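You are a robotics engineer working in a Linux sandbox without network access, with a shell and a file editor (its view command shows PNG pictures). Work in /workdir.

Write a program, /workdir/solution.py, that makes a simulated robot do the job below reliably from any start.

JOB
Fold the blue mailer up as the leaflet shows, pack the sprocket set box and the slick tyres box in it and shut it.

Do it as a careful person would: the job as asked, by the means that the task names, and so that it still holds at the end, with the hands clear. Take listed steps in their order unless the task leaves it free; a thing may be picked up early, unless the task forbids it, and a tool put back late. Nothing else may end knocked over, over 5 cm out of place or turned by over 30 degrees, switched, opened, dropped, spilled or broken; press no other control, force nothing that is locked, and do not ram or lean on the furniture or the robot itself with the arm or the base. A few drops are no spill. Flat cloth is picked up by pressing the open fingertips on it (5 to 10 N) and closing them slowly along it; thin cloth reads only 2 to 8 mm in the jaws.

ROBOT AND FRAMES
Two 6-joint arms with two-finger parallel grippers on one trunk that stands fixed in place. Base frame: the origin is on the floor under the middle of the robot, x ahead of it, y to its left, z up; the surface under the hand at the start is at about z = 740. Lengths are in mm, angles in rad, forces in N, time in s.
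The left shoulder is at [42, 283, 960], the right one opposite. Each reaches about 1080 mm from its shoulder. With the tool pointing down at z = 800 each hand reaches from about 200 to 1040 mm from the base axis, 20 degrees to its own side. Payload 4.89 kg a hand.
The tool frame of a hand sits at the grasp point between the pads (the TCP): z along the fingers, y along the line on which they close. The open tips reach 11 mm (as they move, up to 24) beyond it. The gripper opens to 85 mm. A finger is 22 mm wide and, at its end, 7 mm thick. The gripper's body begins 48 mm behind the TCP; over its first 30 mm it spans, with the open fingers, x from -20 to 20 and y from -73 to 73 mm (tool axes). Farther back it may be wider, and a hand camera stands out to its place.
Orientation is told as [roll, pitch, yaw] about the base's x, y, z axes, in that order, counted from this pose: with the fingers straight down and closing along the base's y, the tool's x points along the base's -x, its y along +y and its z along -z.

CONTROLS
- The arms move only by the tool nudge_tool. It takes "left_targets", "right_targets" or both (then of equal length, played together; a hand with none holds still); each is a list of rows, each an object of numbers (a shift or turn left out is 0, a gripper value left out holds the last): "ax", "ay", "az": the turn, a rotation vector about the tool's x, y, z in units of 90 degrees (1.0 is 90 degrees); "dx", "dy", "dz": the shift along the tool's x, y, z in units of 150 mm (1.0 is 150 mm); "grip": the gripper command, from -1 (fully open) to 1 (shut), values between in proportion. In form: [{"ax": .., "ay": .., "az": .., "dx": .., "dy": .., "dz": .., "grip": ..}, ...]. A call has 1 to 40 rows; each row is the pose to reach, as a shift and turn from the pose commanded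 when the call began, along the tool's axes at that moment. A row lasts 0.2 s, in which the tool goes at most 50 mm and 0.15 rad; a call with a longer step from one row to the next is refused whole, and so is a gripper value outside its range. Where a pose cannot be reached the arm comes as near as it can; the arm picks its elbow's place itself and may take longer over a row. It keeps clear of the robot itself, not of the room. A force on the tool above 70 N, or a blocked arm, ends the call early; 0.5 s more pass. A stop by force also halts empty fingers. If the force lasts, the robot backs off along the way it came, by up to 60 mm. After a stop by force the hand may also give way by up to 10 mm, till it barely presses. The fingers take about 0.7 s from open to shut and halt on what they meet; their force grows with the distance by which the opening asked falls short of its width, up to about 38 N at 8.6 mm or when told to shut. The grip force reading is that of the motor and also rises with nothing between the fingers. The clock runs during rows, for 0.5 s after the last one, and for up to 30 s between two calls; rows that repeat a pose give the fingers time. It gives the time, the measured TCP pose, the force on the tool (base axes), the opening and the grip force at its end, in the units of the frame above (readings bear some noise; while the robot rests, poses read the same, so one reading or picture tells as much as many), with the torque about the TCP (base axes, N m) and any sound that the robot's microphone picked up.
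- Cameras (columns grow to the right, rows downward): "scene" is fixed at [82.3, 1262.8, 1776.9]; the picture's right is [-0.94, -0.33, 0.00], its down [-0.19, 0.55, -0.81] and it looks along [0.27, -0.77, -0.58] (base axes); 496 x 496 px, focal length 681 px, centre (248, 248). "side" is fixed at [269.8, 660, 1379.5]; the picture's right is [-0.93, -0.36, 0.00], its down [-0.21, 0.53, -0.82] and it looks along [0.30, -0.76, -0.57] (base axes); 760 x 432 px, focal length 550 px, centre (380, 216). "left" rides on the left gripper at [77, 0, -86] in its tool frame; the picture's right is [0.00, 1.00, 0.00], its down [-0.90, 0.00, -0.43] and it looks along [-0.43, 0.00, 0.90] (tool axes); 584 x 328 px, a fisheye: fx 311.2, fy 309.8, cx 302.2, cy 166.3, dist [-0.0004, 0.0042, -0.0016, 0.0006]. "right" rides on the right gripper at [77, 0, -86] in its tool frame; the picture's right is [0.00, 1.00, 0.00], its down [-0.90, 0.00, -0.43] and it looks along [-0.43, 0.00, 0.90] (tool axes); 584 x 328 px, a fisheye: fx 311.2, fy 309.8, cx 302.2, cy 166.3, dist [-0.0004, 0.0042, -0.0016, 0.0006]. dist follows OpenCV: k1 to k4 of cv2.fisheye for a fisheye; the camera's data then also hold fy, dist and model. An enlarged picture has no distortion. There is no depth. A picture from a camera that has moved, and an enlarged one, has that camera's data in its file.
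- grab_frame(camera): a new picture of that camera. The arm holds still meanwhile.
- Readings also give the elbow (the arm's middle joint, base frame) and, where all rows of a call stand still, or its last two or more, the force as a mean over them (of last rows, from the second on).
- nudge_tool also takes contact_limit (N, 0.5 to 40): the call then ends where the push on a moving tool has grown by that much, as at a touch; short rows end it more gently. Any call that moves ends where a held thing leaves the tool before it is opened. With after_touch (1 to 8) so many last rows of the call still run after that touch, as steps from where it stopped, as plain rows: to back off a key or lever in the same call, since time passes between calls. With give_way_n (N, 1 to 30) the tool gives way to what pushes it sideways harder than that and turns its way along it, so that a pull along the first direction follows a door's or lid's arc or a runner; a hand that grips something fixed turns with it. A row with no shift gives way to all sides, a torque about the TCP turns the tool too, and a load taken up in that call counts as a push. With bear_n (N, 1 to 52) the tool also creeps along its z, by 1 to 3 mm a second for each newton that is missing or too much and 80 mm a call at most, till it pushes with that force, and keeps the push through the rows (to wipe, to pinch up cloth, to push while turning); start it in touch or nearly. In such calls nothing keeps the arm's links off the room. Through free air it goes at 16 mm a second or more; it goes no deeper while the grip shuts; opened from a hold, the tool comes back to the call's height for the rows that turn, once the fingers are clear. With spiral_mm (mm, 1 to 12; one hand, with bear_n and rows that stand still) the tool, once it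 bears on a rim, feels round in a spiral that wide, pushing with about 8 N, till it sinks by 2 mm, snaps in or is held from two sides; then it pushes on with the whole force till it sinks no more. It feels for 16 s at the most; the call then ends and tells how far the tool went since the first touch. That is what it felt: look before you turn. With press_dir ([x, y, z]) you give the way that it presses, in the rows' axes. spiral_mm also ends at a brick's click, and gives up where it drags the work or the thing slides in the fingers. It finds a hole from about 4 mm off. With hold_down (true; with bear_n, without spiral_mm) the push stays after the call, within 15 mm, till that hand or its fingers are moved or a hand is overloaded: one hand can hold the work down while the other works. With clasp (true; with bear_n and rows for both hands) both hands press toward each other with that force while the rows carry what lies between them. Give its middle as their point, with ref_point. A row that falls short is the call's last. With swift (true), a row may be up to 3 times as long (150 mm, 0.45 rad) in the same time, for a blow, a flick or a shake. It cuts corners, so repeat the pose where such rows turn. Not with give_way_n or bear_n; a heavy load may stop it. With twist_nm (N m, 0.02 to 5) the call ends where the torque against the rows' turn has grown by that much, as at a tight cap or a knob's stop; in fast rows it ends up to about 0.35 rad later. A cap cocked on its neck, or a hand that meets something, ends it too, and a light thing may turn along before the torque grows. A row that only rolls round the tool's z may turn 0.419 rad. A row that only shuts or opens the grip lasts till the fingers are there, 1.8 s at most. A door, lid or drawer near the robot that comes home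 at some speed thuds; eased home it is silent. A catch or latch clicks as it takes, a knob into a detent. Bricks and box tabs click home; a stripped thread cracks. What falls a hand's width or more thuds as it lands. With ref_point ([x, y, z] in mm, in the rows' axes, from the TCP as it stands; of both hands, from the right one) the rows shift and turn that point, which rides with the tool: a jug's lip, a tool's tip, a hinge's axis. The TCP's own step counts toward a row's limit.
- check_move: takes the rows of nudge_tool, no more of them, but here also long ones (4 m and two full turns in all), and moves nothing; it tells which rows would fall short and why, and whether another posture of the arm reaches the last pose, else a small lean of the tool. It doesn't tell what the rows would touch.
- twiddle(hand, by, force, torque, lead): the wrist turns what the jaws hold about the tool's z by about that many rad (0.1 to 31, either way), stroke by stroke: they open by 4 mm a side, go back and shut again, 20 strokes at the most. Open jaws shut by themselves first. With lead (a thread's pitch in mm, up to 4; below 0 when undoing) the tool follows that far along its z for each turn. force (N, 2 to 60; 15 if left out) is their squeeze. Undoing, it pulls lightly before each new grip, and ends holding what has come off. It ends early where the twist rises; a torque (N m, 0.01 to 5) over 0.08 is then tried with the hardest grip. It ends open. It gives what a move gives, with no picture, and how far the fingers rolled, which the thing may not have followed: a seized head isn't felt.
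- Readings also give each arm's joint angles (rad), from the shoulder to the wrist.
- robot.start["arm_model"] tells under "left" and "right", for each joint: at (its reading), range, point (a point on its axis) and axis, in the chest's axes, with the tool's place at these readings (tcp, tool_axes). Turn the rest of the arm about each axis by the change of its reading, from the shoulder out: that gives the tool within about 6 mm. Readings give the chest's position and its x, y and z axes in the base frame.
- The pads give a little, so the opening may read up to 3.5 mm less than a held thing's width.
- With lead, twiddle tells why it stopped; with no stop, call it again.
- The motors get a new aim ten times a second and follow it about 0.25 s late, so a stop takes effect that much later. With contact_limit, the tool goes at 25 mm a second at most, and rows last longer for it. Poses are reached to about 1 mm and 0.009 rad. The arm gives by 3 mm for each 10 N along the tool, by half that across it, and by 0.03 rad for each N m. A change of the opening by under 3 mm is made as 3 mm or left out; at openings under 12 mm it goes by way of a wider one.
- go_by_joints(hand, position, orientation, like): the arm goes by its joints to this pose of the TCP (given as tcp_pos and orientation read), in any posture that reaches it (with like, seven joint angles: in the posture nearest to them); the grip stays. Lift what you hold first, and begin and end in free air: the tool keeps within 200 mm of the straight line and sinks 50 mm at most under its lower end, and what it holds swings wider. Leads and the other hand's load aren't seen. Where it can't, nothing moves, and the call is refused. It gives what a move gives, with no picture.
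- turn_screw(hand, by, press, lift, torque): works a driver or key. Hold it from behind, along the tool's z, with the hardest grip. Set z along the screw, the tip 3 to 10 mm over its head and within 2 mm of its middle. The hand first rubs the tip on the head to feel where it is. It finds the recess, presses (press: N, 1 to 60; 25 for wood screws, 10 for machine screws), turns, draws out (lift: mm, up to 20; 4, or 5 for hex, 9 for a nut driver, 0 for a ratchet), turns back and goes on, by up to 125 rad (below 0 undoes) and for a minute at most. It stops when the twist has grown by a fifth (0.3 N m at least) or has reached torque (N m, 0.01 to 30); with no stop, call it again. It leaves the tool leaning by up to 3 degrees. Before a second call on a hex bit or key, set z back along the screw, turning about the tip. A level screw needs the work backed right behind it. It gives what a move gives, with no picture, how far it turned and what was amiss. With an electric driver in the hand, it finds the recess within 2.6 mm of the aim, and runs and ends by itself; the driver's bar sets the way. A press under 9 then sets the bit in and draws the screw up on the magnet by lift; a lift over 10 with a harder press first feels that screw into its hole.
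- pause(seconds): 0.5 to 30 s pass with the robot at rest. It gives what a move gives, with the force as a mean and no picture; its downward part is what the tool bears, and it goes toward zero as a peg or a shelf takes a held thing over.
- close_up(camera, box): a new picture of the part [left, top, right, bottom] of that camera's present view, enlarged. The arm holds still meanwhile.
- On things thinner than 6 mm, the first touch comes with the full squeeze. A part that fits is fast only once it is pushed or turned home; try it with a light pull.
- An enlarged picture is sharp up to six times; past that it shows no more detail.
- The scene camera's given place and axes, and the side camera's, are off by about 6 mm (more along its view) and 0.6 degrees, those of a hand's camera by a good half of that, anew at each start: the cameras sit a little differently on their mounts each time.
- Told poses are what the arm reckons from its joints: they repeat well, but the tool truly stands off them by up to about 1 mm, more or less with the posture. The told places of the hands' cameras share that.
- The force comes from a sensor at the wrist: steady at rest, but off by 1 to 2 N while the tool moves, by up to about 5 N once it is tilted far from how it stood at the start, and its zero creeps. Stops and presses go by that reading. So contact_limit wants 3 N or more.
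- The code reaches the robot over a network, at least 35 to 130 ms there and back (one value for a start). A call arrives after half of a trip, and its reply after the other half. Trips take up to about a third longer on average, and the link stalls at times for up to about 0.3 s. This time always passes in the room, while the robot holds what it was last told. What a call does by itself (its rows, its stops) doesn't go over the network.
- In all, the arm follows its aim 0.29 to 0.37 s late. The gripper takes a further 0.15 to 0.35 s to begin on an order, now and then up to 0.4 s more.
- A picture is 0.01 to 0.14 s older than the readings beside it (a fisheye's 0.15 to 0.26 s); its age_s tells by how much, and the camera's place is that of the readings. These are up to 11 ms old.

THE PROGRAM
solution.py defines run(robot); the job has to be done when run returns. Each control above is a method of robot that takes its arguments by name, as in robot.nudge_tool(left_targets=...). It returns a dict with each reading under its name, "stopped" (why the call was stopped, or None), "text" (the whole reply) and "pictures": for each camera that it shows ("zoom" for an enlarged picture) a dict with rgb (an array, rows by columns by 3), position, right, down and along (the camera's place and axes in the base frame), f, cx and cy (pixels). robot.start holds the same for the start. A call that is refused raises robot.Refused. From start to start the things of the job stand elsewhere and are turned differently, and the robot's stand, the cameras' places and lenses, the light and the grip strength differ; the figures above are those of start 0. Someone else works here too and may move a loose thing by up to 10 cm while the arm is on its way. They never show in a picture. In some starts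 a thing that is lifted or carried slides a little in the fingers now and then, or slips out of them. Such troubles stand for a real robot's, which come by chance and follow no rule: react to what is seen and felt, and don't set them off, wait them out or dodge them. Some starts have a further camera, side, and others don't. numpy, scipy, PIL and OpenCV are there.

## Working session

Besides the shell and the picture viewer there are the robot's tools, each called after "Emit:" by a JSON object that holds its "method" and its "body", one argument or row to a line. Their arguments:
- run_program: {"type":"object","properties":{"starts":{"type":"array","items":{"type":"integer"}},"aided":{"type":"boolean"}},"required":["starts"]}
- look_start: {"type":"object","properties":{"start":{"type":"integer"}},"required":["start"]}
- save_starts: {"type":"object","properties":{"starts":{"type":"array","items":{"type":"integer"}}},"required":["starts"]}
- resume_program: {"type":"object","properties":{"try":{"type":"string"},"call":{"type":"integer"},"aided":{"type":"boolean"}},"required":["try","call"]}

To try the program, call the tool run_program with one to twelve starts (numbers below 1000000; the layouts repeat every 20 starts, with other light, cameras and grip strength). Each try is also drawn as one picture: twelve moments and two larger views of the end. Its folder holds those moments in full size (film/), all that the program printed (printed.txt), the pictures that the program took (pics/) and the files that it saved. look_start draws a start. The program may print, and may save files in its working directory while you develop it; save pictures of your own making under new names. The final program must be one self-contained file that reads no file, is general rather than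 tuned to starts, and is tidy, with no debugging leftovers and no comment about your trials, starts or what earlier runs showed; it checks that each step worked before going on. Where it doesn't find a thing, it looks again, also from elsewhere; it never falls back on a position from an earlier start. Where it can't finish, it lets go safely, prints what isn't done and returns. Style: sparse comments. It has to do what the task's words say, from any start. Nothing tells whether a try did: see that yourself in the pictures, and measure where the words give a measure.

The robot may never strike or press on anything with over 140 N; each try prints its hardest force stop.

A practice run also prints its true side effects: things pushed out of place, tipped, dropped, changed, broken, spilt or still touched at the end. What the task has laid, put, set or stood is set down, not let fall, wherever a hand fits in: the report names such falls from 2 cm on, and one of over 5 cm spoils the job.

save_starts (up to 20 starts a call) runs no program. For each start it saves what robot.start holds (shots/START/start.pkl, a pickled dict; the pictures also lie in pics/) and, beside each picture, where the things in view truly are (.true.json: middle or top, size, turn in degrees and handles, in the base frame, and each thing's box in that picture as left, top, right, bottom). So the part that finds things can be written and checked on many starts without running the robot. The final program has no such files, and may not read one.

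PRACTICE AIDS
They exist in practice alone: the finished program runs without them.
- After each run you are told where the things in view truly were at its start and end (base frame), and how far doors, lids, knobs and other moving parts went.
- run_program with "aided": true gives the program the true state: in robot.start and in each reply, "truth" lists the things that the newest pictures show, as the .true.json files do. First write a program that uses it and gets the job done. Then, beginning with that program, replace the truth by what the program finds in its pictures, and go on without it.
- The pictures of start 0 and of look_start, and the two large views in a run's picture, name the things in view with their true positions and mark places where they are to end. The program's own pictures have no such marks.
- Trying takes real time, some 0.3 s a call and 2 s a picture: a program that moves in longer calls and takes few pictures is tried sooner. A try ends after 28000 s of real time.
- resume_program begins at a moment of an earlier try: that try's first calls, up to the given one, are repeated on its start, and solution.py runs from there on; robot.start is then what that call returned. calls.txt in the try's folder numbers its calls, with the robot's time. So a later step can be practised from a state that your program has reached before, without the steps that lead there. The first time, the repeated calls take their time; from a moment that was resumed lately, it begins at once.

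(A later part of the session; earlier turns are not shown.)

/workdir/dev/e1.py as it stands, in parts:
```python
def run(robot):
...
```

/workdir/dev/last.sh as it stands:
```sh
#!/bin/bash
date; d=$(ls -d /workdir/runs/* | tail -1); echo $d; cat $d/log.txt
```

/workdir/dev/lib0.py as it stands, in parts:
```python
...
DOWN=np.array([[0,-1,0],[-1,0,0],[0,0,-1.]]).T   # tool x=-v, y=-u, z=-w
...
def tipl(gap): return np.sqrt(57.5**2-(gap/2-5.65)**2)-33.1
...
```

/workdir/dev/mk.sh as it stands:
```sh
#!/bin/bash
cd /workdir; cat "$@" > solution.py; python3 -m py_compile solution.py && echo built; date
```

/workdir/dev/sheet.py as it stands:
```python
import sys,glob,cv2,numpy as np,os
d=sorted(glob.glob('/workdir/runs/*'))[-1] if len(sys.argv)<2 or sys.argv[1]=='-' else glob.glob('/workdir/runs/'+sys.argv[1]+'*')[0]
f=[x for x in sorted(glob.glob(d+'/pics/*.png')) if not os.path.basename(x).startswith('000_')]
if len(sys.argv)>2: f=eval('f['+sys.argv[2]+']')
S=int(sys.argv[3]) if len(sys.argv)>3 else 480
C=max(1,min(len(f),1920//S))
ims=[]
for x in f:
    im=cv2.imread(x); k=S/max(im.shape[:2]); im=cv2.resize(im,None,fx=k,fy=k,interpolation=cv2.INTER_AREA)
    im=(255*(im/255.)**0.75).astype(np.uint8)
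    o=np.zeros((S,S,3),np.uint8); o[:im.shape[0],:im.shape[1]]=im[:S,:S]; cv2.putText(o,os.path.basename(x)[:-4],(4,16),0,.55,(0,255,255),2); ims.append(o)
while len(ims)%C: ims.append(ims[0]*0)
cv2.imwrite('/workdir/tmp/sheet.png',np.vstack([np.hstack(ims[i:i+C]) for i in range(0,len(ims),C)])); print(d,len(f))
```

Emit:
{"method": "resume_program", "body": {
  "try": "012_start13",
  "call": 25,
  "aided": true
}}

```text
start 13: the program ran to its end; ended at 165 s after 25 calls; force stops 0; side effects: spares mailer front is still touched; spares mailer back is still touched; picture: runs/013_start13/film.png
truly, at the start (base frame, mm): blue mailer middle [451.0, -15.0, 741.0], turned -83.0 degrees; sprocket set box middle [577.0, 275.0, 749.0], turned 129.0 degrees; blue mailer inside top [455.0, -14.0, 743.0], turned -83.0 degrees; slick tyres box middle [509.0, -392.0, 749.0], turned 1.0 degrees; blue mailer right inner wall middle [474.0, -197.0, 741.0], turned to -0.0 degrees (shut 90.0, open 0.0); blue mailer right wall top middle [469.0, -163.0, 741.0], turned to -0.0 degrees (shut 90.0, open 0.0); blue mailer right back ear middle [544.0, -106.0, 741.0], turned to 0.0 degrees (shut 90.0, open 0.0); blue mailer left lid wing middle [602.0, 100.0, 741.0], turned to 0.0 degrees (shut 90.0, open 0.0); blue mailer right outer wall middle [465.0, -129.0, 741.0], turned to -0.0 degrees (shut 90.0, open 0.0); blue mailer right lid wing middle [626.0, -88.0, 741.0], turned to 0.0 degrees (shut 90.0, open 0.0); blue mailer left back ear middle [519.0, 97.0, 741.0], turned to 0.0 degrees (shut 90.0, open 0.0); blue mailer right front ear middle [383.0, -127.0, 741.0], turned to -0.0 degrees (shut 90.0, open 0.0); blue mailer tuck flap middle [691.0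, 16.0, 741.0], turned to -0.0 degrees (shut 90.0, open 0.0); blue mailer left inner wall middle [428.0, 168.0, 741.0], turned to -0.0 degrees (shut 90.0, open 0.0); blue mailer left wall top middle [432.0, 134.0, 741.0], turned to -0.0 degrees (shut 90.0, open 0.0); blue mailer lid middle [614.0, 6.0, 741.0], turned to -0.0 degrees (shut 90.0, open 0.0)
truly, at the end (base frame, mm): blue mailer middle [457.0, -15.0, 742.0], turned -83.0 degrees; sprocket set box middle [577.0, 275.0, 749.0], turned 129.0 degrees; blue mailer inside top [461.0, -14.0, 743.0], turned -83.0 degrees; slick tyres box middle [509.0, -392.0, 749.0], turned 1.0 degrees; blue mailer front wall middle [423.0, -19.0, 767.0], turned to 124.2 degrees (shut 90.0, open 0.0); blue mailer back wall middle [539.0, -4.0, 741.0], turned to 0.1 degrees (shut 90.0, open 0.0); blue mailer lid middle [620.0, 6.0, 742.0], turned to 0.2 degrees (shut 90.0, open 0.0); blue mailer left back ear middle [525.0, 97.0, 742.0], turned to 0.2 degrees (shut 90.0, open 0.0); blue mailer right front ear middle [427.0, -120.0, 772.0], turned to -26.5 degrees (shut 90.0, open 0.0); blue mailer left front ear middle [401.0, 79.0, 772.0], turned to -26.5 degrees (shut 90.0, open 0.0); blue mailer left lid wing middle [608.0, 101.0, 742.0], turned to 0.2 degrees (shut 90.0, open 0.0); blue mailer right back ear middle [551.0, -106.0, 742.0], turned to 0.3 degrees (shut 90.0, open 0.0); blue mailer right lid wing middle [632.0, -88.0, 742.0], turned to 0.5 degrees (shut 90.0, open 0.0); blue mailer right outer wall middle [472.0, -129.0, 742.0], turned to 0.0 degrees (shut 90.0, open 0.0); blue mailer left outer wall middle [442.0, 99.0, 742.0], turned to 0.0 degrees (shut 90.0, open 0.0); blue mailer tuck flap middle [697.0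, 16.0, 742.0], turned to -0.0 degrees (shut 90.0, open 0.0)
truly, parts that move: blue mailer right inner wall turns from 90 (shut) to 0 (open) degrees: -0 at the start, -0 to -0 on the way, -0 at the end; blue mailer right wall top turns from 90 (shut) to 0 (open) degrees: -0 at the start, -0 to -0 on the way, -0 at the end; blue mailer right back ear turns from 90 (shut) to 0 (open) degrees: 0 at the start, 0 to 0.3 on the way, 0.3 at the end; blue mailer left lid wing turns from 90 (shut) to 0 (open) degrees: 0 at the start, 0 to 0.2 on the way, 0.2 at the end; blue mailer right outer wall turns from 90 (shut) to 0 (open) degrees: -0 at the start, -0 to 0.1 on the way, 0 at the end; blue mailer right lid wing turns from 90 (shut) to 0 (open) degrees: 0 at the start, 0 to 0.5 on the way, 0.5 at the end; blue mailer left back ear turns from 90 (shut) to 0 (open) degrees: 0 at the start, 0 to 0.2 on the way, 0.2 at the end; blue mailer right front ear turns from 90 (shut) to 0 (open) degrees: -0 at the start, -55.8 to -0 on the way, -26.5 at the end
```

```bash
cd /workdir; dev/last.sh
```

```text
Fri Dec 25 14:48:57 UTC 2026
/workdir/runs/013_start13
start t65/157 L[-0.2 28.1 7.6] e[0. 0. 0.] F[-1.7 4.2 37.3] R[-1.5 -103.4 26.9] e[0. 0. 0.] F[0.6 -0.8 -0.7] M[0. 0. 1.] -83.0 0 | FW76
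   ! ["stopped in row 3 (left hand): touch"]
hold t70/166 L[-0.6 97.8 7.6] e[0. 0. -0.4] F[-1.4 -3.8 19.9] M[-0.1 -1. 2. ] -83.0 0 | FW76
a125 t72/172 R[0.1 -43.2 25.4] e[0.1 -1.2 0.4] F[-1.1 -4.2 0.2] M[-0.1 -1. 2. ] -83.0 0 | FW124
rel t74/176 R[0.2 -76.8 26.6] e[0.2 0.2 -0. ] F[0.6 -1. -0.3] M[-0.1 -1. 1. ] -83.0 0 | FW76
a125 t76/182 R[0.1 -43.2 25.1] e[0.1 -1.2 0.1] F[-1.6 -4.5 0.9] M[-0.1 -1. 2. ] -83.0 0 | FW124
w20 t97/228 R[0.4 -42.9 25.1] e[0.4 -0.9 0.1] F[-0.5 -4.1 1.3] M[0. 0. 2.] -83.0 0 | FW124
rel t99/233 R[0.1 -76.7 26.4] e[0.1 0.3 -0.1] F[0.5 -1.1 -0.4] M[0. 0. 1.] -83.0 0 | FW76
a140 t102/240 R[-0.1 -36.5 20.3] e[-0.1 -1.5 1.2] F[0.4 -6.7 4.2] M[0. 0. 1.] -83.0 0 | FW137 LFE-2 RFE-2
rel t104/246 R[0.2 -79.5 24.7] e[0.2 0.1 -0.3] F[0.9 -1.1 0.2] M[0. 0. 1.] -83.0 0 | FW78 LFE-1 RFE-1
a140 t106/253 R[-0.3 -36.6 19.9] e[-0.3 -1.6 0.8] F[1.7 -7.9 3.3] M[0. 0. 1.] -83.0 0 | FW137 LFE-3 RFE-3
w5 t112/267 R[-0.3 -36.3 19.7] e[-0.3 -1.3 0.6] F[1.3 -7.1 2.7] M[0. 0. 1.] -83.0 0 | FW138 LFE-4 RFE-4
rel t114/273 R[-0. -79.3 24.8] e[-0. 0.4 -0.3] F[0.3 -0.8 -0.5] M[0. 0. 1.] -83.0 0 | FW82 LFE-1 RFE-1
a155 t117/282 R[-0.8 -33.1 18.4] e[-0.8 -2.8 5.9] F[1.4 -14.2 15.8] M[0.2 2. 1. ] -83.0 0 | FW142 LFE-8 RFE-8 RLW0
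   ! ['stopped in row 5 (right hand): the held thing left the tool; the commanded pose is now the measured one']
rel t118/286 R[0.3 -62.5 29.2] e[0. 0. 0.] F[0.6 -1.1 -0.2] M[0.2 2. 1. ] -83.0 0 | FW86 LFE-1 RFE-1 RLW0
a155 t121/293 R[-0.4 -33.3 18.5] e[-0.4 -3. 6. ] F[0.7 -13.9 14.8] M[0.2 2. 1. ] -83.0 0 | FW141 LFE-7 RFE-7 RLW0
w5 t126/306 R[-0.3 -31.9 16.8] e[-0.3 -1.6 4.3] F[0.2 -8.9 10.3] M[0.2 2. 1. ] -83.0 0 | FW145 LFE-19 RFE-19 RLW0
rel t129/311 R[0.4 -71.4 29.4] e[0.4 -0.1 0.5] F[0.7 -1.3 -1. ] M[0.2 2. 1. ] -83.0 0 | FW86 LFE-6 RFE-6 RLW0
a168 t132/320 R[-0.8 -32.1 17.9] e[-0.8 -3.8 10.5] F[2.6 -20.8 27.2] M[0.2 2. 1. ] -83.0 0 | FW147 LFE-20 RFE-20 RLW0
   ! ['stopped in row 8 (right hand): the held thing left the tool; the commanded pose is now the measured one']
rel t134/326 R[0.2 -63.4 30.2] e[0. 0. 0.] F[0.6 -1. -0.2] M[0.2 2. 2. ] -83.0 0 | FW88 LFE-8 RFE-8 RLW0
a168 t137/335 R[-0.6 -31.9 17.4] e[-0.6 -3.6 10. ] F[1.9 -18.1 26.7] M[0.2 2. 1. ] -83.0 0 | FW148 LFE-22 RFE-22 RLW0
w5 t143/348 R[-0.4 -29.3 13.3] e[-0.4 -0.9 5.9] F[1.5 -8.8 15.2] M[0.2 2. 1. ] -83.0 0 | FW156 LFE-56 RFE-56 RLW0
   ! ['stopped in row 6 (right hand): the held thing left the tool; the commanded pose is now the measured one']
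rel t145/353 R[0.6 -40.7 23.9] e[0. 0. 0.] F[-0.1 -2.4 0. ] M[0.2 2. 2. ] -83.0 0 | FW125 LFE-26 RFE-26 RLW0
rest t165/401 L[-0.8 100.2 7.4] e[-0.2 2.4 -0.6] F[-0.6 2.9 21. ] R[0.5 -40.9 24.3] e[-0.1 -0.2 0.4] F[0.6 -2.3 0.2] M[0.2 2. 2. ] -83.0 0 | FW124 LFE-26 RFE-26 RLW0
```

```bash
cd /workdir
cat > dev/geo.py <<'E'
import numpy as np, cv2, pickle
from scipy.spatial.transform import Rotation as Rot
A=lambda *a: np.array(a,float)
def rt(axis,deg): a=np.array(axis,float); return Rot.from_rotvec(a/np.linalg.norm(a)*np.radians(deg)).as_matrix()
def box(c,h,R=np.eye(3)): return np.array([np.array(c,float)+R@(np.array(h)*[i,j,k]) for i in(-1,1) for j in(-1,1) for k in(-1,1)])
def cyl(a,b,r,n=12):
    a=np.array(a,float);b=np.array(b,float);d=(b-a)/np.linalg.norm(b-a);e=np.cross(d,[.3,.5,.81]);e/=np.linalg.norm(e);f=np.cross(d,e)
    ring=np.array([r*(np.cos(t)*e+np.sin(t)*f) for t in np.arange(n)*2*np.pi/n]); return np.vstack([a+ring,b+ring])
def slab(yz,hx,r=0):
    o=[(0,0)] if r==0 else [(r*np.cos(t),r*np.sin(t)) for t in np.arange(8)*np.pi/4]
    return np.array([(x,y+a,z+b) for y,z in yz for a,b in o for x in(-hx,hx)])
def hand(gap):
    """convex parts in the tool frame"""
    y=gap/2-5.65; z=np.sqrt(57.5**2-y*y); J=A(13.2+y,-77.5+z); tip=z-33.1; K=J+A(18,-6.5)
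    t=0.8*(85.3-gap)/85.3; D=A(30.6+31.5*np.cos(t)+3.76*np.sin(t),-83.5+31.5*np.sin(t)-3.76*np.cos(t))
    P={}
    for s,n in((1,'+'),(-1,'-')):
        m=A(1,s,1)
        P['pad'+n]=slab([(gap/2,tip),(gap/2+7.3,tip),(gap/2,tip-37.5),(gap/2+7.3,tip-37.5)],11)*m
        P['fol'+n]=np.vstack([slab([J,K],13.5,5.5),slab([(gap/2+7.3,tip-30),(gap/2+3,tip-37)],9)])*m
        P['spr'+n]=slab([J,(13.2,-77.5)],19.5,5.5)*m
        P['cou'+n]=slab([K,D],6,6)*m
        P['drv'+n]=slab([D,(30.6,-83.5)],12,7)*m
    P['palm']=box((0,0,-82),(30,38,14))
    P['body']=cyl((0,0,-92),(0,0,-142),38)
    P['ft']=cyl((0,0,-142),(0,0,-190),39)
    P['cam']=box((82,0,-97),(12,12,12),rt((0,1,0),-25.5))
    P['stalk']=cyl((35,0,-119),(75,0,-100),6)
    P['plug']=box((-47,0,-108),(9,14,20))
    return P
def arm(model,q):
    """joint points and tool pose for joint angles q (7)"""
    pts=np.array(model['point'],float); ax=np.array(model['axis'],float); tcp=np.array(model['tcp'],float); T=np.array(model['tool_axes'],float).T
    for i in range(7):
        if i==2: continue
        R=Rot.from_rotvec(ax[i]*(q[i]-model['at'][i])).as_matrix(); o=pts[i].copy()
        pts[i+1:]=(pts[i+1:]-o)@R.T+o; ax[i+1:]=ax[i+1:]@R.T; tcp=R@(tcp-o)+o; T=R@T
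    return pts+[0,0,960],ax,tcp+[0,0,960],T
def ik(model,p,R,q):
    q=np.array(q,float)
    for _ in range(60):
        pts,ax,t,T=arm(model,q); e=np.r_[p-t,200*Rot.from_matrix(R@T.T).as_rotvec()]
        if np.abs(e).max()<.05: break
        J=np.array([np.r_[np.cross(ax[i],t-pts[i]),200*ax[i]] for i in range(7)]).T
        d=J.T@np.linalg.solve(J@J.T+25*np.eye(6),e); q+=d*min(1,.3/np.abs(d).max())
    return q,np.abs(e).max()
def links(model,q):
    p,ax,t,T=arm(model,q); s=ax[1]; out=np.sign((p[3]-p[1])@s) if False else 1
    e=p[3]; w1=p[4]; w2=p[5]; w3=p[6]; n=(w1-w2)/np.linalg.norm(w1-w2); m=(w2-w3)/np.linalg.norm(w2-w3); z=T[:,2]
    sh=p[1]; up=e-n*((e-sh)@n)
    return {'w3':cyl(w3+z*95,w3-z*58,40),'w2':cyl(w3,w2+m*58,40),'w1':cyl(w2,w1+n*55,42),'fore':cyl(w1,e,44),'elbow':cyl(e+n*65,up-n*60,60),'upper':cyl(sh,up,56)}
def poly(pts): return np.array([(u,v,z) for u,v in pts for z in(0,3)],float)
def rect(u0,u1,v0,v1): return [(u0,v0),(u1,v0),(u1,v1),(u0,v1)]
def mailer(**a):
    P={}; I=(np.eye(3),np.zeros(3))
    def hinge(par,piv,axis,deg):
        R=rt(axis,deg); o=A(piv[0],piv[1],1.5); return par[0]@R,par[0]@(o-R@o)+par[1]
    def add(n,T,pts): P[n]=poly(pts)@T[0].T+T[1]
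    g=lambda k:a.get(k,0)
    add('base',I,rect(-83,83,-51.5,51.5))
    F=hinge(I,(0,-51.5),(-1,0,0),g('FW')); add('FW',F,rect(-80.5,80.5,-114,-51.5))
    B=hinge(I,(0,51.5),(1,0,0),g('BW')); add('BW',B,rect(-80.5,80.5,51.5,114.5))
    L=hinge(B,(0,114.5),(1,0,0),g('L')); add('L',L,rect(-72,72,114.5,214))
    T=hinge(L,(0,214),(1,0,0),g('TF')); add('TF',T,[(-67,214),(67,214),(67,250),(61,264),(47,270),(-47,270),(-61,264),(-67,250)])
    for s,n in((1,'R'),(-1,'L')):
        m=lambda pts,k=1:[(s*u,k*v) for u,v in pts]; ax=(0,-s,0)
        ear=[(80,54.5),(123,54.5),(127,59),(127,96),(102,111),(80,112)]
        add(n+'FE',hinge(F,(s*80,0),ax,g(n+'FE')),m(ear,-1)); add(n+'BE',hinge(B,(s*80,0),ax,g(n+'BE')),m(ear))
        add(n+'LW',hinge(L,(s*72,0),ax,g(n+'LW')),m([(72,117),(82,119),(95,126),(110,140),(125,159),(125,188),(72,207)]))
        O=hinge(I,(s*83.2,0),ax,g(n+'OW')); add(n+'OW',O,m(rect(83.2,146.3,-53,53)))
        Tp=hinge(O,(s*146.3,0),ax,g(n+'WT')); add(n+'WT',Tp,m(rect(146.3,153,-49,49)))
        add(n+'IW',hinge(Tp,(s*153,0),ax,g(n+'IW')),m([(153,-49),(213.7,-45.5),(217,-9),(217,9),(213.7,45.5),(153,49)]))
    return P
def dist(a,b,it=40):
    """GJK-like (Frank-Wolfe/Gilbert) distance of two convex point sets; <=0.3 means touching"""
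    x=a.mean(0)-b.mean(0); lo=0
    for _ in range(it):
        n=np.linalg.norm(x)
        if n<.2: return 0.
        s=a[np.argmin(a@x)]-b[np.argmax(b@x)]; lo=max(lo,s@x/n)
        if n-lo<.3: break
        d=s-x; x=x+d*np.clip(-(x@d)/(d@d),0,1)
    return lo
def nearest(P,Q,lim=25,skip=()):
    out=[]
    for k,a in P.items():
        for l,b in Q.items():
            if np.max(np.maximum(a.min(0)-b.max(0),b.min(0)-a.max(0)))>lim or (k[:3],l) in skip: continue
            d=dist(a,b,150)
            if d<lim: out.append((round(d),k,l))
    return sorted(out)
def draw(parts,az,el,c=(0,0,80),s=1.4,size=560):
    from scipy.spatial import ConvexHull
    R=rt((1,0,0),el-90)@rt((0,0,1),-az); im=np.full((size,size,3),235,np.uint8); zb=np.full((size,size),-1e9)
    for v,col in parts:
        q=(v-c)@R.T; H=ConvexHull(q,qhull_options='QJ'); xy=np.c_[size/2+q[:,0]*s,size/2-q[:,1]*s]
        for f,e in zip(H.simplices,H.equations):
            if e[2]<=1e-3: continue
            m=np.zeros((size,size),np.uint8); cv2.fillConvexPoly(m,np.round(xy[f]).astype(np.int32),1); yy,xx=np.nonzero(m)
            z=np.clip(-(e[0]*(xx-size/2)/s+e[1]*(size/2-yy)/s+e[3])/e[2],q[f,2].min(),q[f,2].max()); k=z>zb[yy,xx]; zb[yy[k],xx[k]]=z[k]
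            im[yy[k],xx[k]]=np.array(col)*(.45+.55*max(0,e[:3]@A(.35,.5,.79)))
    return im
E
cat > tmp/ov.py <<'E'
import sys; sys.path.insert(0,'dev'); from geo import *; import json
st=pickle.load(open('shots/13/start.pkl','rb')); M=rt((0,0,1),-83); O=A(451,-15,740); DOWN=np.array([[0,-1,0],[-1,0,0],[0,0,-1.]]).T
ims=[]
for f,tip,yaw in(('runs/009_start13/pics/038_zoom',(99.8,30.1,119.8),0),('runs/009_start13/pics/042_zoom',(99.9,30.2,120),90),('runs/005_start13/pics/010_zoom',(239.5,.2,.1),0),('runs/005_start13/pics/011_zoom',(239.5,.2,.1),0)):
    d=json.load(open(f+'.json')); im=cv2.imread(f+'.png'); R=M@rt((0,0,1),yaw)@DOWN; p=O+M@A(*tip)-R[:,2]*24
    q,_=ik(st['arm_model']['right'],p,R,st['right_joint angles']); P={k:v@R.T+p for k,v in hand(0).items()}; P.update(links(st['arm_model']['right'],q))
    k=2 if im.shape[0]<480 else 1.7; im=cv2.resize((255*(im/255)**.6).astype(np.uint8),None,fx=k,fy=k)
    for v in P.values():
        v=v-d['position']; z=v@d['along']; xy=np.c_[v@d['right']/z*d['f']+d['cx'],v@d['down']/z*d['f']+d['cy']]*k
        cv2.polylines(im,[cv2.convexHull(xy.astype(np.int32))],True,(0,255,0),1)
    ims.append(im[:800,450:1250] if k==2 else im[:800,:800])
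cv2.imwrite('tmp/sheet.png',np.vstack([np.hstack(ims[:2]),np.hstack(ims[2:])]))
E
python3 tmp/ov.py
```

```text
(no output)
```

View /workdir/tmp/sheet.png

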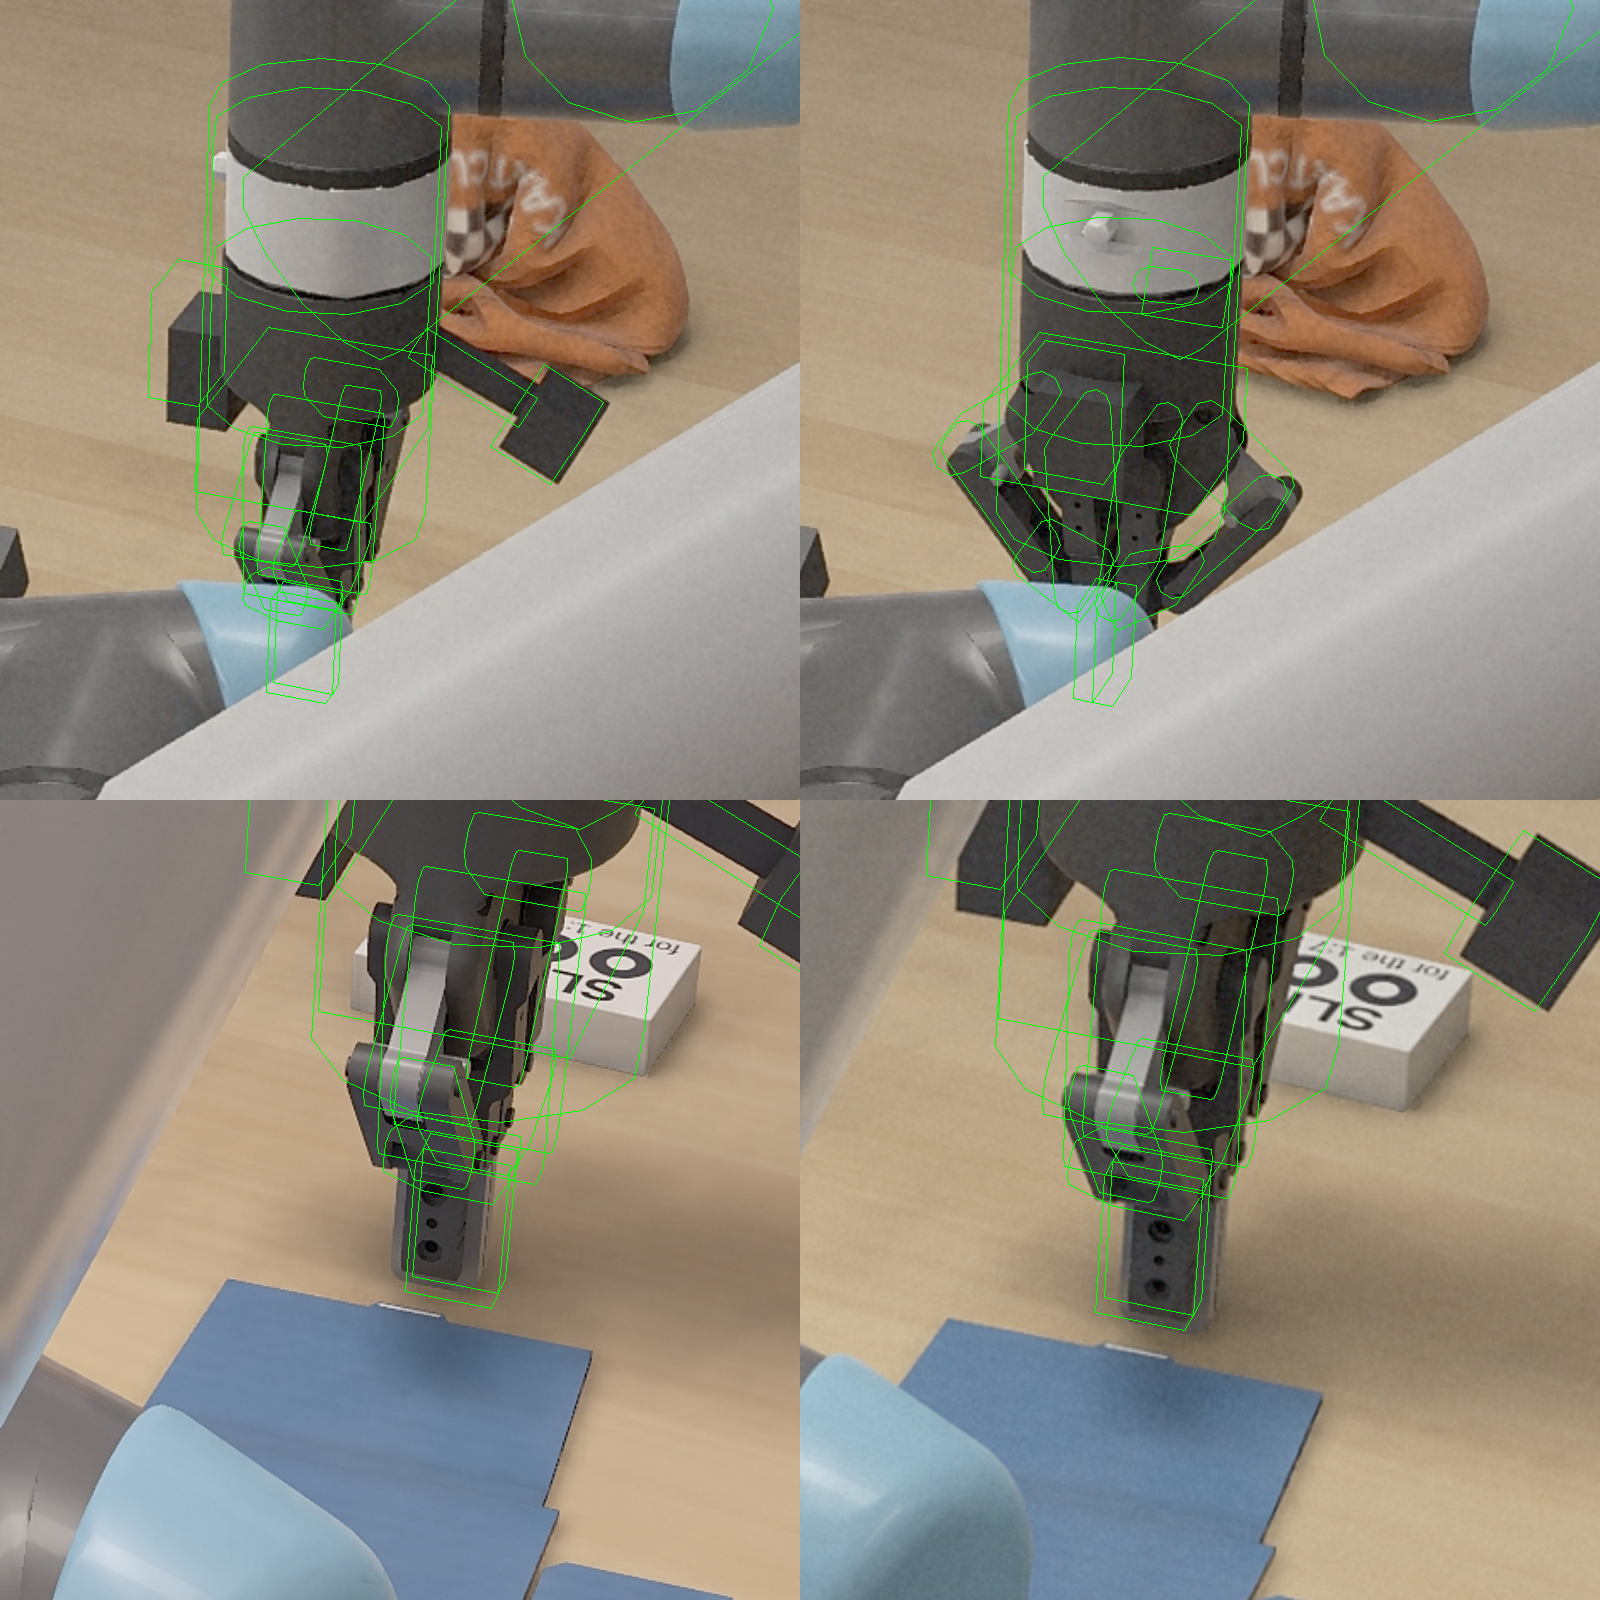

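```bash
cd /workdir && ls dev runs && cat dev/lib0.py && cat dev/e1.py
```

```text
dev:
e1.py
geo.py
last.sh
lib0.py
mk.sh
sheet.py

runs:
002_start3
003_start3
004_start3
005_start13
006_start13
007_start13
008_start13
009_start13
010_start13
011_start13
012_start13
013_start13
import numpy as np, cv2, pickle, time
from scipy.spatial.transform import Rotation as Rot
np.set_printoptions(precision=1,suppress=True,linewidth=200)
LOG=open('log.txt','w'); T0=time.time()
def print(*a):
    LOG.write(' '.join(str(x) for x in a)+'\n'); LOG.flush()
R0=np.diag([-1.,1.,-1.])
A=lambda *a: np.array(a,float)
def unit(v): v=np.array(v,float); return v/np.linalg.norm(v)
def rot(axis,deg): return Rot.from_rotvec(unit(axis)*np.radians(deg)).as_matrix()
U,V,W=np.eye(3)
DOWN=np.array([[0,-1,0],[-1,0,0],[0,0,-1.]]).T   # tool x=-v, y=-u, z=-w
def ori(yaw=0,lu=0,lv=0):
    """hand body leans lu deg toward +u, lv deg toward +v; yaw about its axis"""
    z=unit([np.tan(np.radians(lu)),np.tan(np.radians(lv)),1])
    ax=np.cross(W,z); n=np.linalg.norm(ax)
    T=rot(ax,np.degrees(np.arcsin(n))) if n>1e-9 else np.eye(3)
    return T@rot(W,yaw)@DOWN
class Bot:
    def __init__(s,robot):
        s.robot=robot; s.r=robot.start; s.cmd={}; s.grip={}
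        for h in('left','right'):
            s.cmd[h]=s.meas(h); s.grip[h]=float(np.clip(1-s.r[h+'_finger_gap']/42.5,-1,1))
        s.truth={}; s.upd(s.r); s.tip=A(0,0,24); s.n=0
        s.pics=dict(s.r.get('pictures',{}))
    def upd(s,r):
        for t in r.get('truth',[]) or []: s.truth[t['name'].replace('blue mailer ','')]=t
    def meas(s,h):
        return np.array(s.r[h+'_tcp_pos'],float), Rot.from_euler('xyz',s.r[h+'_orientation']).as_matrix()@R0
    def frame(s,c,deg):
        s.O=A(c[0],c[1],740); s.M=rot(W,deg)
    def tframe(s):
        m=s.truth['blue mailer']; T=s.truth
        s.frame(m['centre'],m['yaw'])
    def loc(s,h,cmd=False):
        p,R=s.cmd[h] if cmd else s.meas(h)
        return s.M.T@(p+R@s.tip-s.O), s.M.T@R
    def force(s,h): return s.M.T@np.array(s.r[h+'_ft_force'])
    def move(s,left=None,right=None,step=40,turn=.12,hold=0,**kw):
        """left/right: lists of (tip,R[,grip]) in mailer frame"""
        ways={h:w for h,w in(('left',left),('right',right)) if w}
        cur={h:s.loc(h,True)+(s.grip[h],) for h in ways}
        seq={h:[] for h in ways}
        for k in range(len(next(iter(ways.values())))):
            n=1; nx={}
            for h,w in ways.items():
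                p0,Ra,g0=cur[h]; t=w[k]
                p=p0 if t[0] is None else np.array(t[0],float); R=Ra if len(t)<2 or t[1] is None else t[1]; g=t[2] if len(t)>2 else g0
                rv=Rot.from_matrix(Ra.T@R).as_rotvec(); nx[h]=(p,R,g,rv)
                n=max(n,np.ceil(np.linalg.norm(p-p0)/step-1e-6),np.ceil(np.linalg.norm(rv)/turn-1e-6))
            for h in ways:
                p0,Ra,g0=cur[h]; p,R,g,rv=nx[h]
                for i in range(1,int(n)+1):
                    f=i/n; seq[h].append((p0+(p-p0)*f,Ra@Rot.from_rotvec(rv*f).as_matrix(),g0+(g-g0)*f))
                cur[h]=(p,R,g)
        for h in ways: seq[h]+=[seq[h][-1]]*hold
        N=len(next(iter(seq.values())))
        for a in range(0,N,40):
            args={}; end={}
            for h in ways:
                p0,Ra=s.cmd[h]; rows=[]
                for p,R,g in seq[h][a:a+40]:
                    Rw=s.M@R; pw=s.O+s.M@p-Rw@s.tip
                    d=Ra.T@(pw-p0)/150; b=Rot.from_matrix(Ra.T@Rw).as_rotvec()/(np.pi/2)
                    rows.append(dict(dx=d[0],dy=d[1],dz=d[2],ax=b[0],ay=b[1],az=b[2],grip=float(np.clip(g,-1,1))))
                args[h+'_targets']=rows; end[h]=(pw,Rw,g)
            s.r=s.robot.nudge_tool(**args,**kw); s.upd(s.r); s.n+=1
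            for h in ways:
                s.grip[h]=end[h][2]
                s.cmd[h]=end[h][:2] if not s.r['stopped'] else s.meas(h)
            extra=[l for l in s.r['text'].split('\n') if not l.startswith(('stops so far','time_s','left_','right_','chest','left joints','right joints'))]
            if s.r['stopped'] or extra: print('   !',str(extra or s.r['stopped']).replace('the force on the tool changed by as much as was asked; the commanded pose now lies on the row','touch')[:260].replace("'s line, as far along as the tool got",''))
            if s.r['stopped']: return False
        return True
    def pause(s,t): s.r=s.robot.pause(seconds=t); s.upd(s.r)
    def ang(s):
        ks=['front wall','back wall','lid','tuck flap']+[a+' '+b for a in('left','right') for b in('front ear','back ear','outer wall','wall top','inner wall','lid wing')]
        ab=lambda k:''.join(w[0] for w in k.split()).upper()
        return ' '.join(f"{ab(k)}{s.truth[k]['now']:.0f}" for k in ks if k in s.truth and abs(s.truth[k]['now'])>.4)
    def rep(s,tag,hs=('left','right')):
        m=s.truth.get('blue mailer')
        t=f"{tag:7s} t{s.r['time_s']:.0f}/{time.time()-T0:.0f}"
        for h in hs: t+=f" {h[0].upper()}{s.loc(h)[0]} e{s.loc(h)[0]-s.loc(h,True)[0]} F{s.force(h)}"
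        if m: t+=f" M{s.M.T@(np.array(m['centre'])-s.O)} {m['yaw']} {m['tilt']} | "+s.ang()
        print(' '.join(t.replace('[ ','[').replace('[ ','[').split()))
    def snap(s,cam='scene',c=(0,20,40),size=330):
        d=s.pics.get(cam) or s.grab(cam)['pictures'][cam]; q=s.O+s.M@A(*c)-d['position']; z=q@d['along']
        x=q@d['right']/z*d['f']+d['cx']; y=q@d['down']/z*d['f']+d['cy']; r=size/2/z*d['f']
        H,Wd=d['rgb'].shape[:2]; r=min(r,H/2); x=np.clip(x,r,Wd-r); y=np.clip(y,r,H-r)
        o=s.robot.close_up(camera=cam,box=[int(x-r),int(y-r),int(x+r),int(y+r)]); s.upd(o); return o
    def grab(s,cam):
        o=s.robot.grab_frame(camera=cam); s.upd(o); s.pics[cam]=o['pictures'][cam]; return o

def G(gap): return 1-gap/42.5
def tipl(gap): return np.sqrt(57.5**2-(gap/2-5.65)**2)-33.1
def hold(b,h,p,R,n=15,gap=0,z=18):
    o=R[:,2]*(24-tipl(gap))
    b.move(**{h:[(A(p[0],p[1],z)+o,R,G(gap))]}); b.move(**{h:[(A(p[0],p[1],-5)+o,)]},step=4,contact_limit=5)
    d=b.loc(h,True)[1].T@(-W)
    b.move(**{h:[(None,)]},hold=3,bear_n=n,hold_down=True,press_dir=list(d)); b.rep('hold',(h,))
def sync(b,h):
    p,R=b.meas(h); f=np.array(b.r[h+'_ft_force']); z=R[:,2]
    b.cmd[h]=(p-.33*f,b.cmd[h][1])
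def run(robot):
    b=Bot(robot); b.frame((455,-15),-83); r=('right',); u=0; b.rep('start'); sync(b,'left')
    RL=ori(-90,-30,0)
    b.move(left=[((0,28,30),),((0,100,30),)])
    hold(b,'left',(0,100),RL,20,z=14)
    def at(a,rad=35):
        t=np.radians(a); n=A(0,-np.sin(t),-np.cos(t)); d=A(0,-np.cos(t),np.sin(t))
        R=ori(0,0,-min(25,max(0,175-a)))
        c=A(0,-51.5,1.5)+d*rad+n*1.5     # contact on the outer face
        return (c+R[:,0]*11+R[:,2]*1.5,R)
    def test(a,dw):
        b.move(right=[at(x) for x in range(75,a,10)]+[at(a)],step=15,hold=1); b.rep(f'a{a}',r)
        if dw: b.pause(dw); b.rep(f'w{dw}',r)
        b.move(right=[at(x) for x in range(a,55,-20)],step=30,hold=2); b.rep('rel',r)
    test(125,0); test(125,20); test(140,0); test(140,5); test(155,0); test(155,5); test(168,0); test(168,5)
    b.pause(20); b.rep('rest')
```

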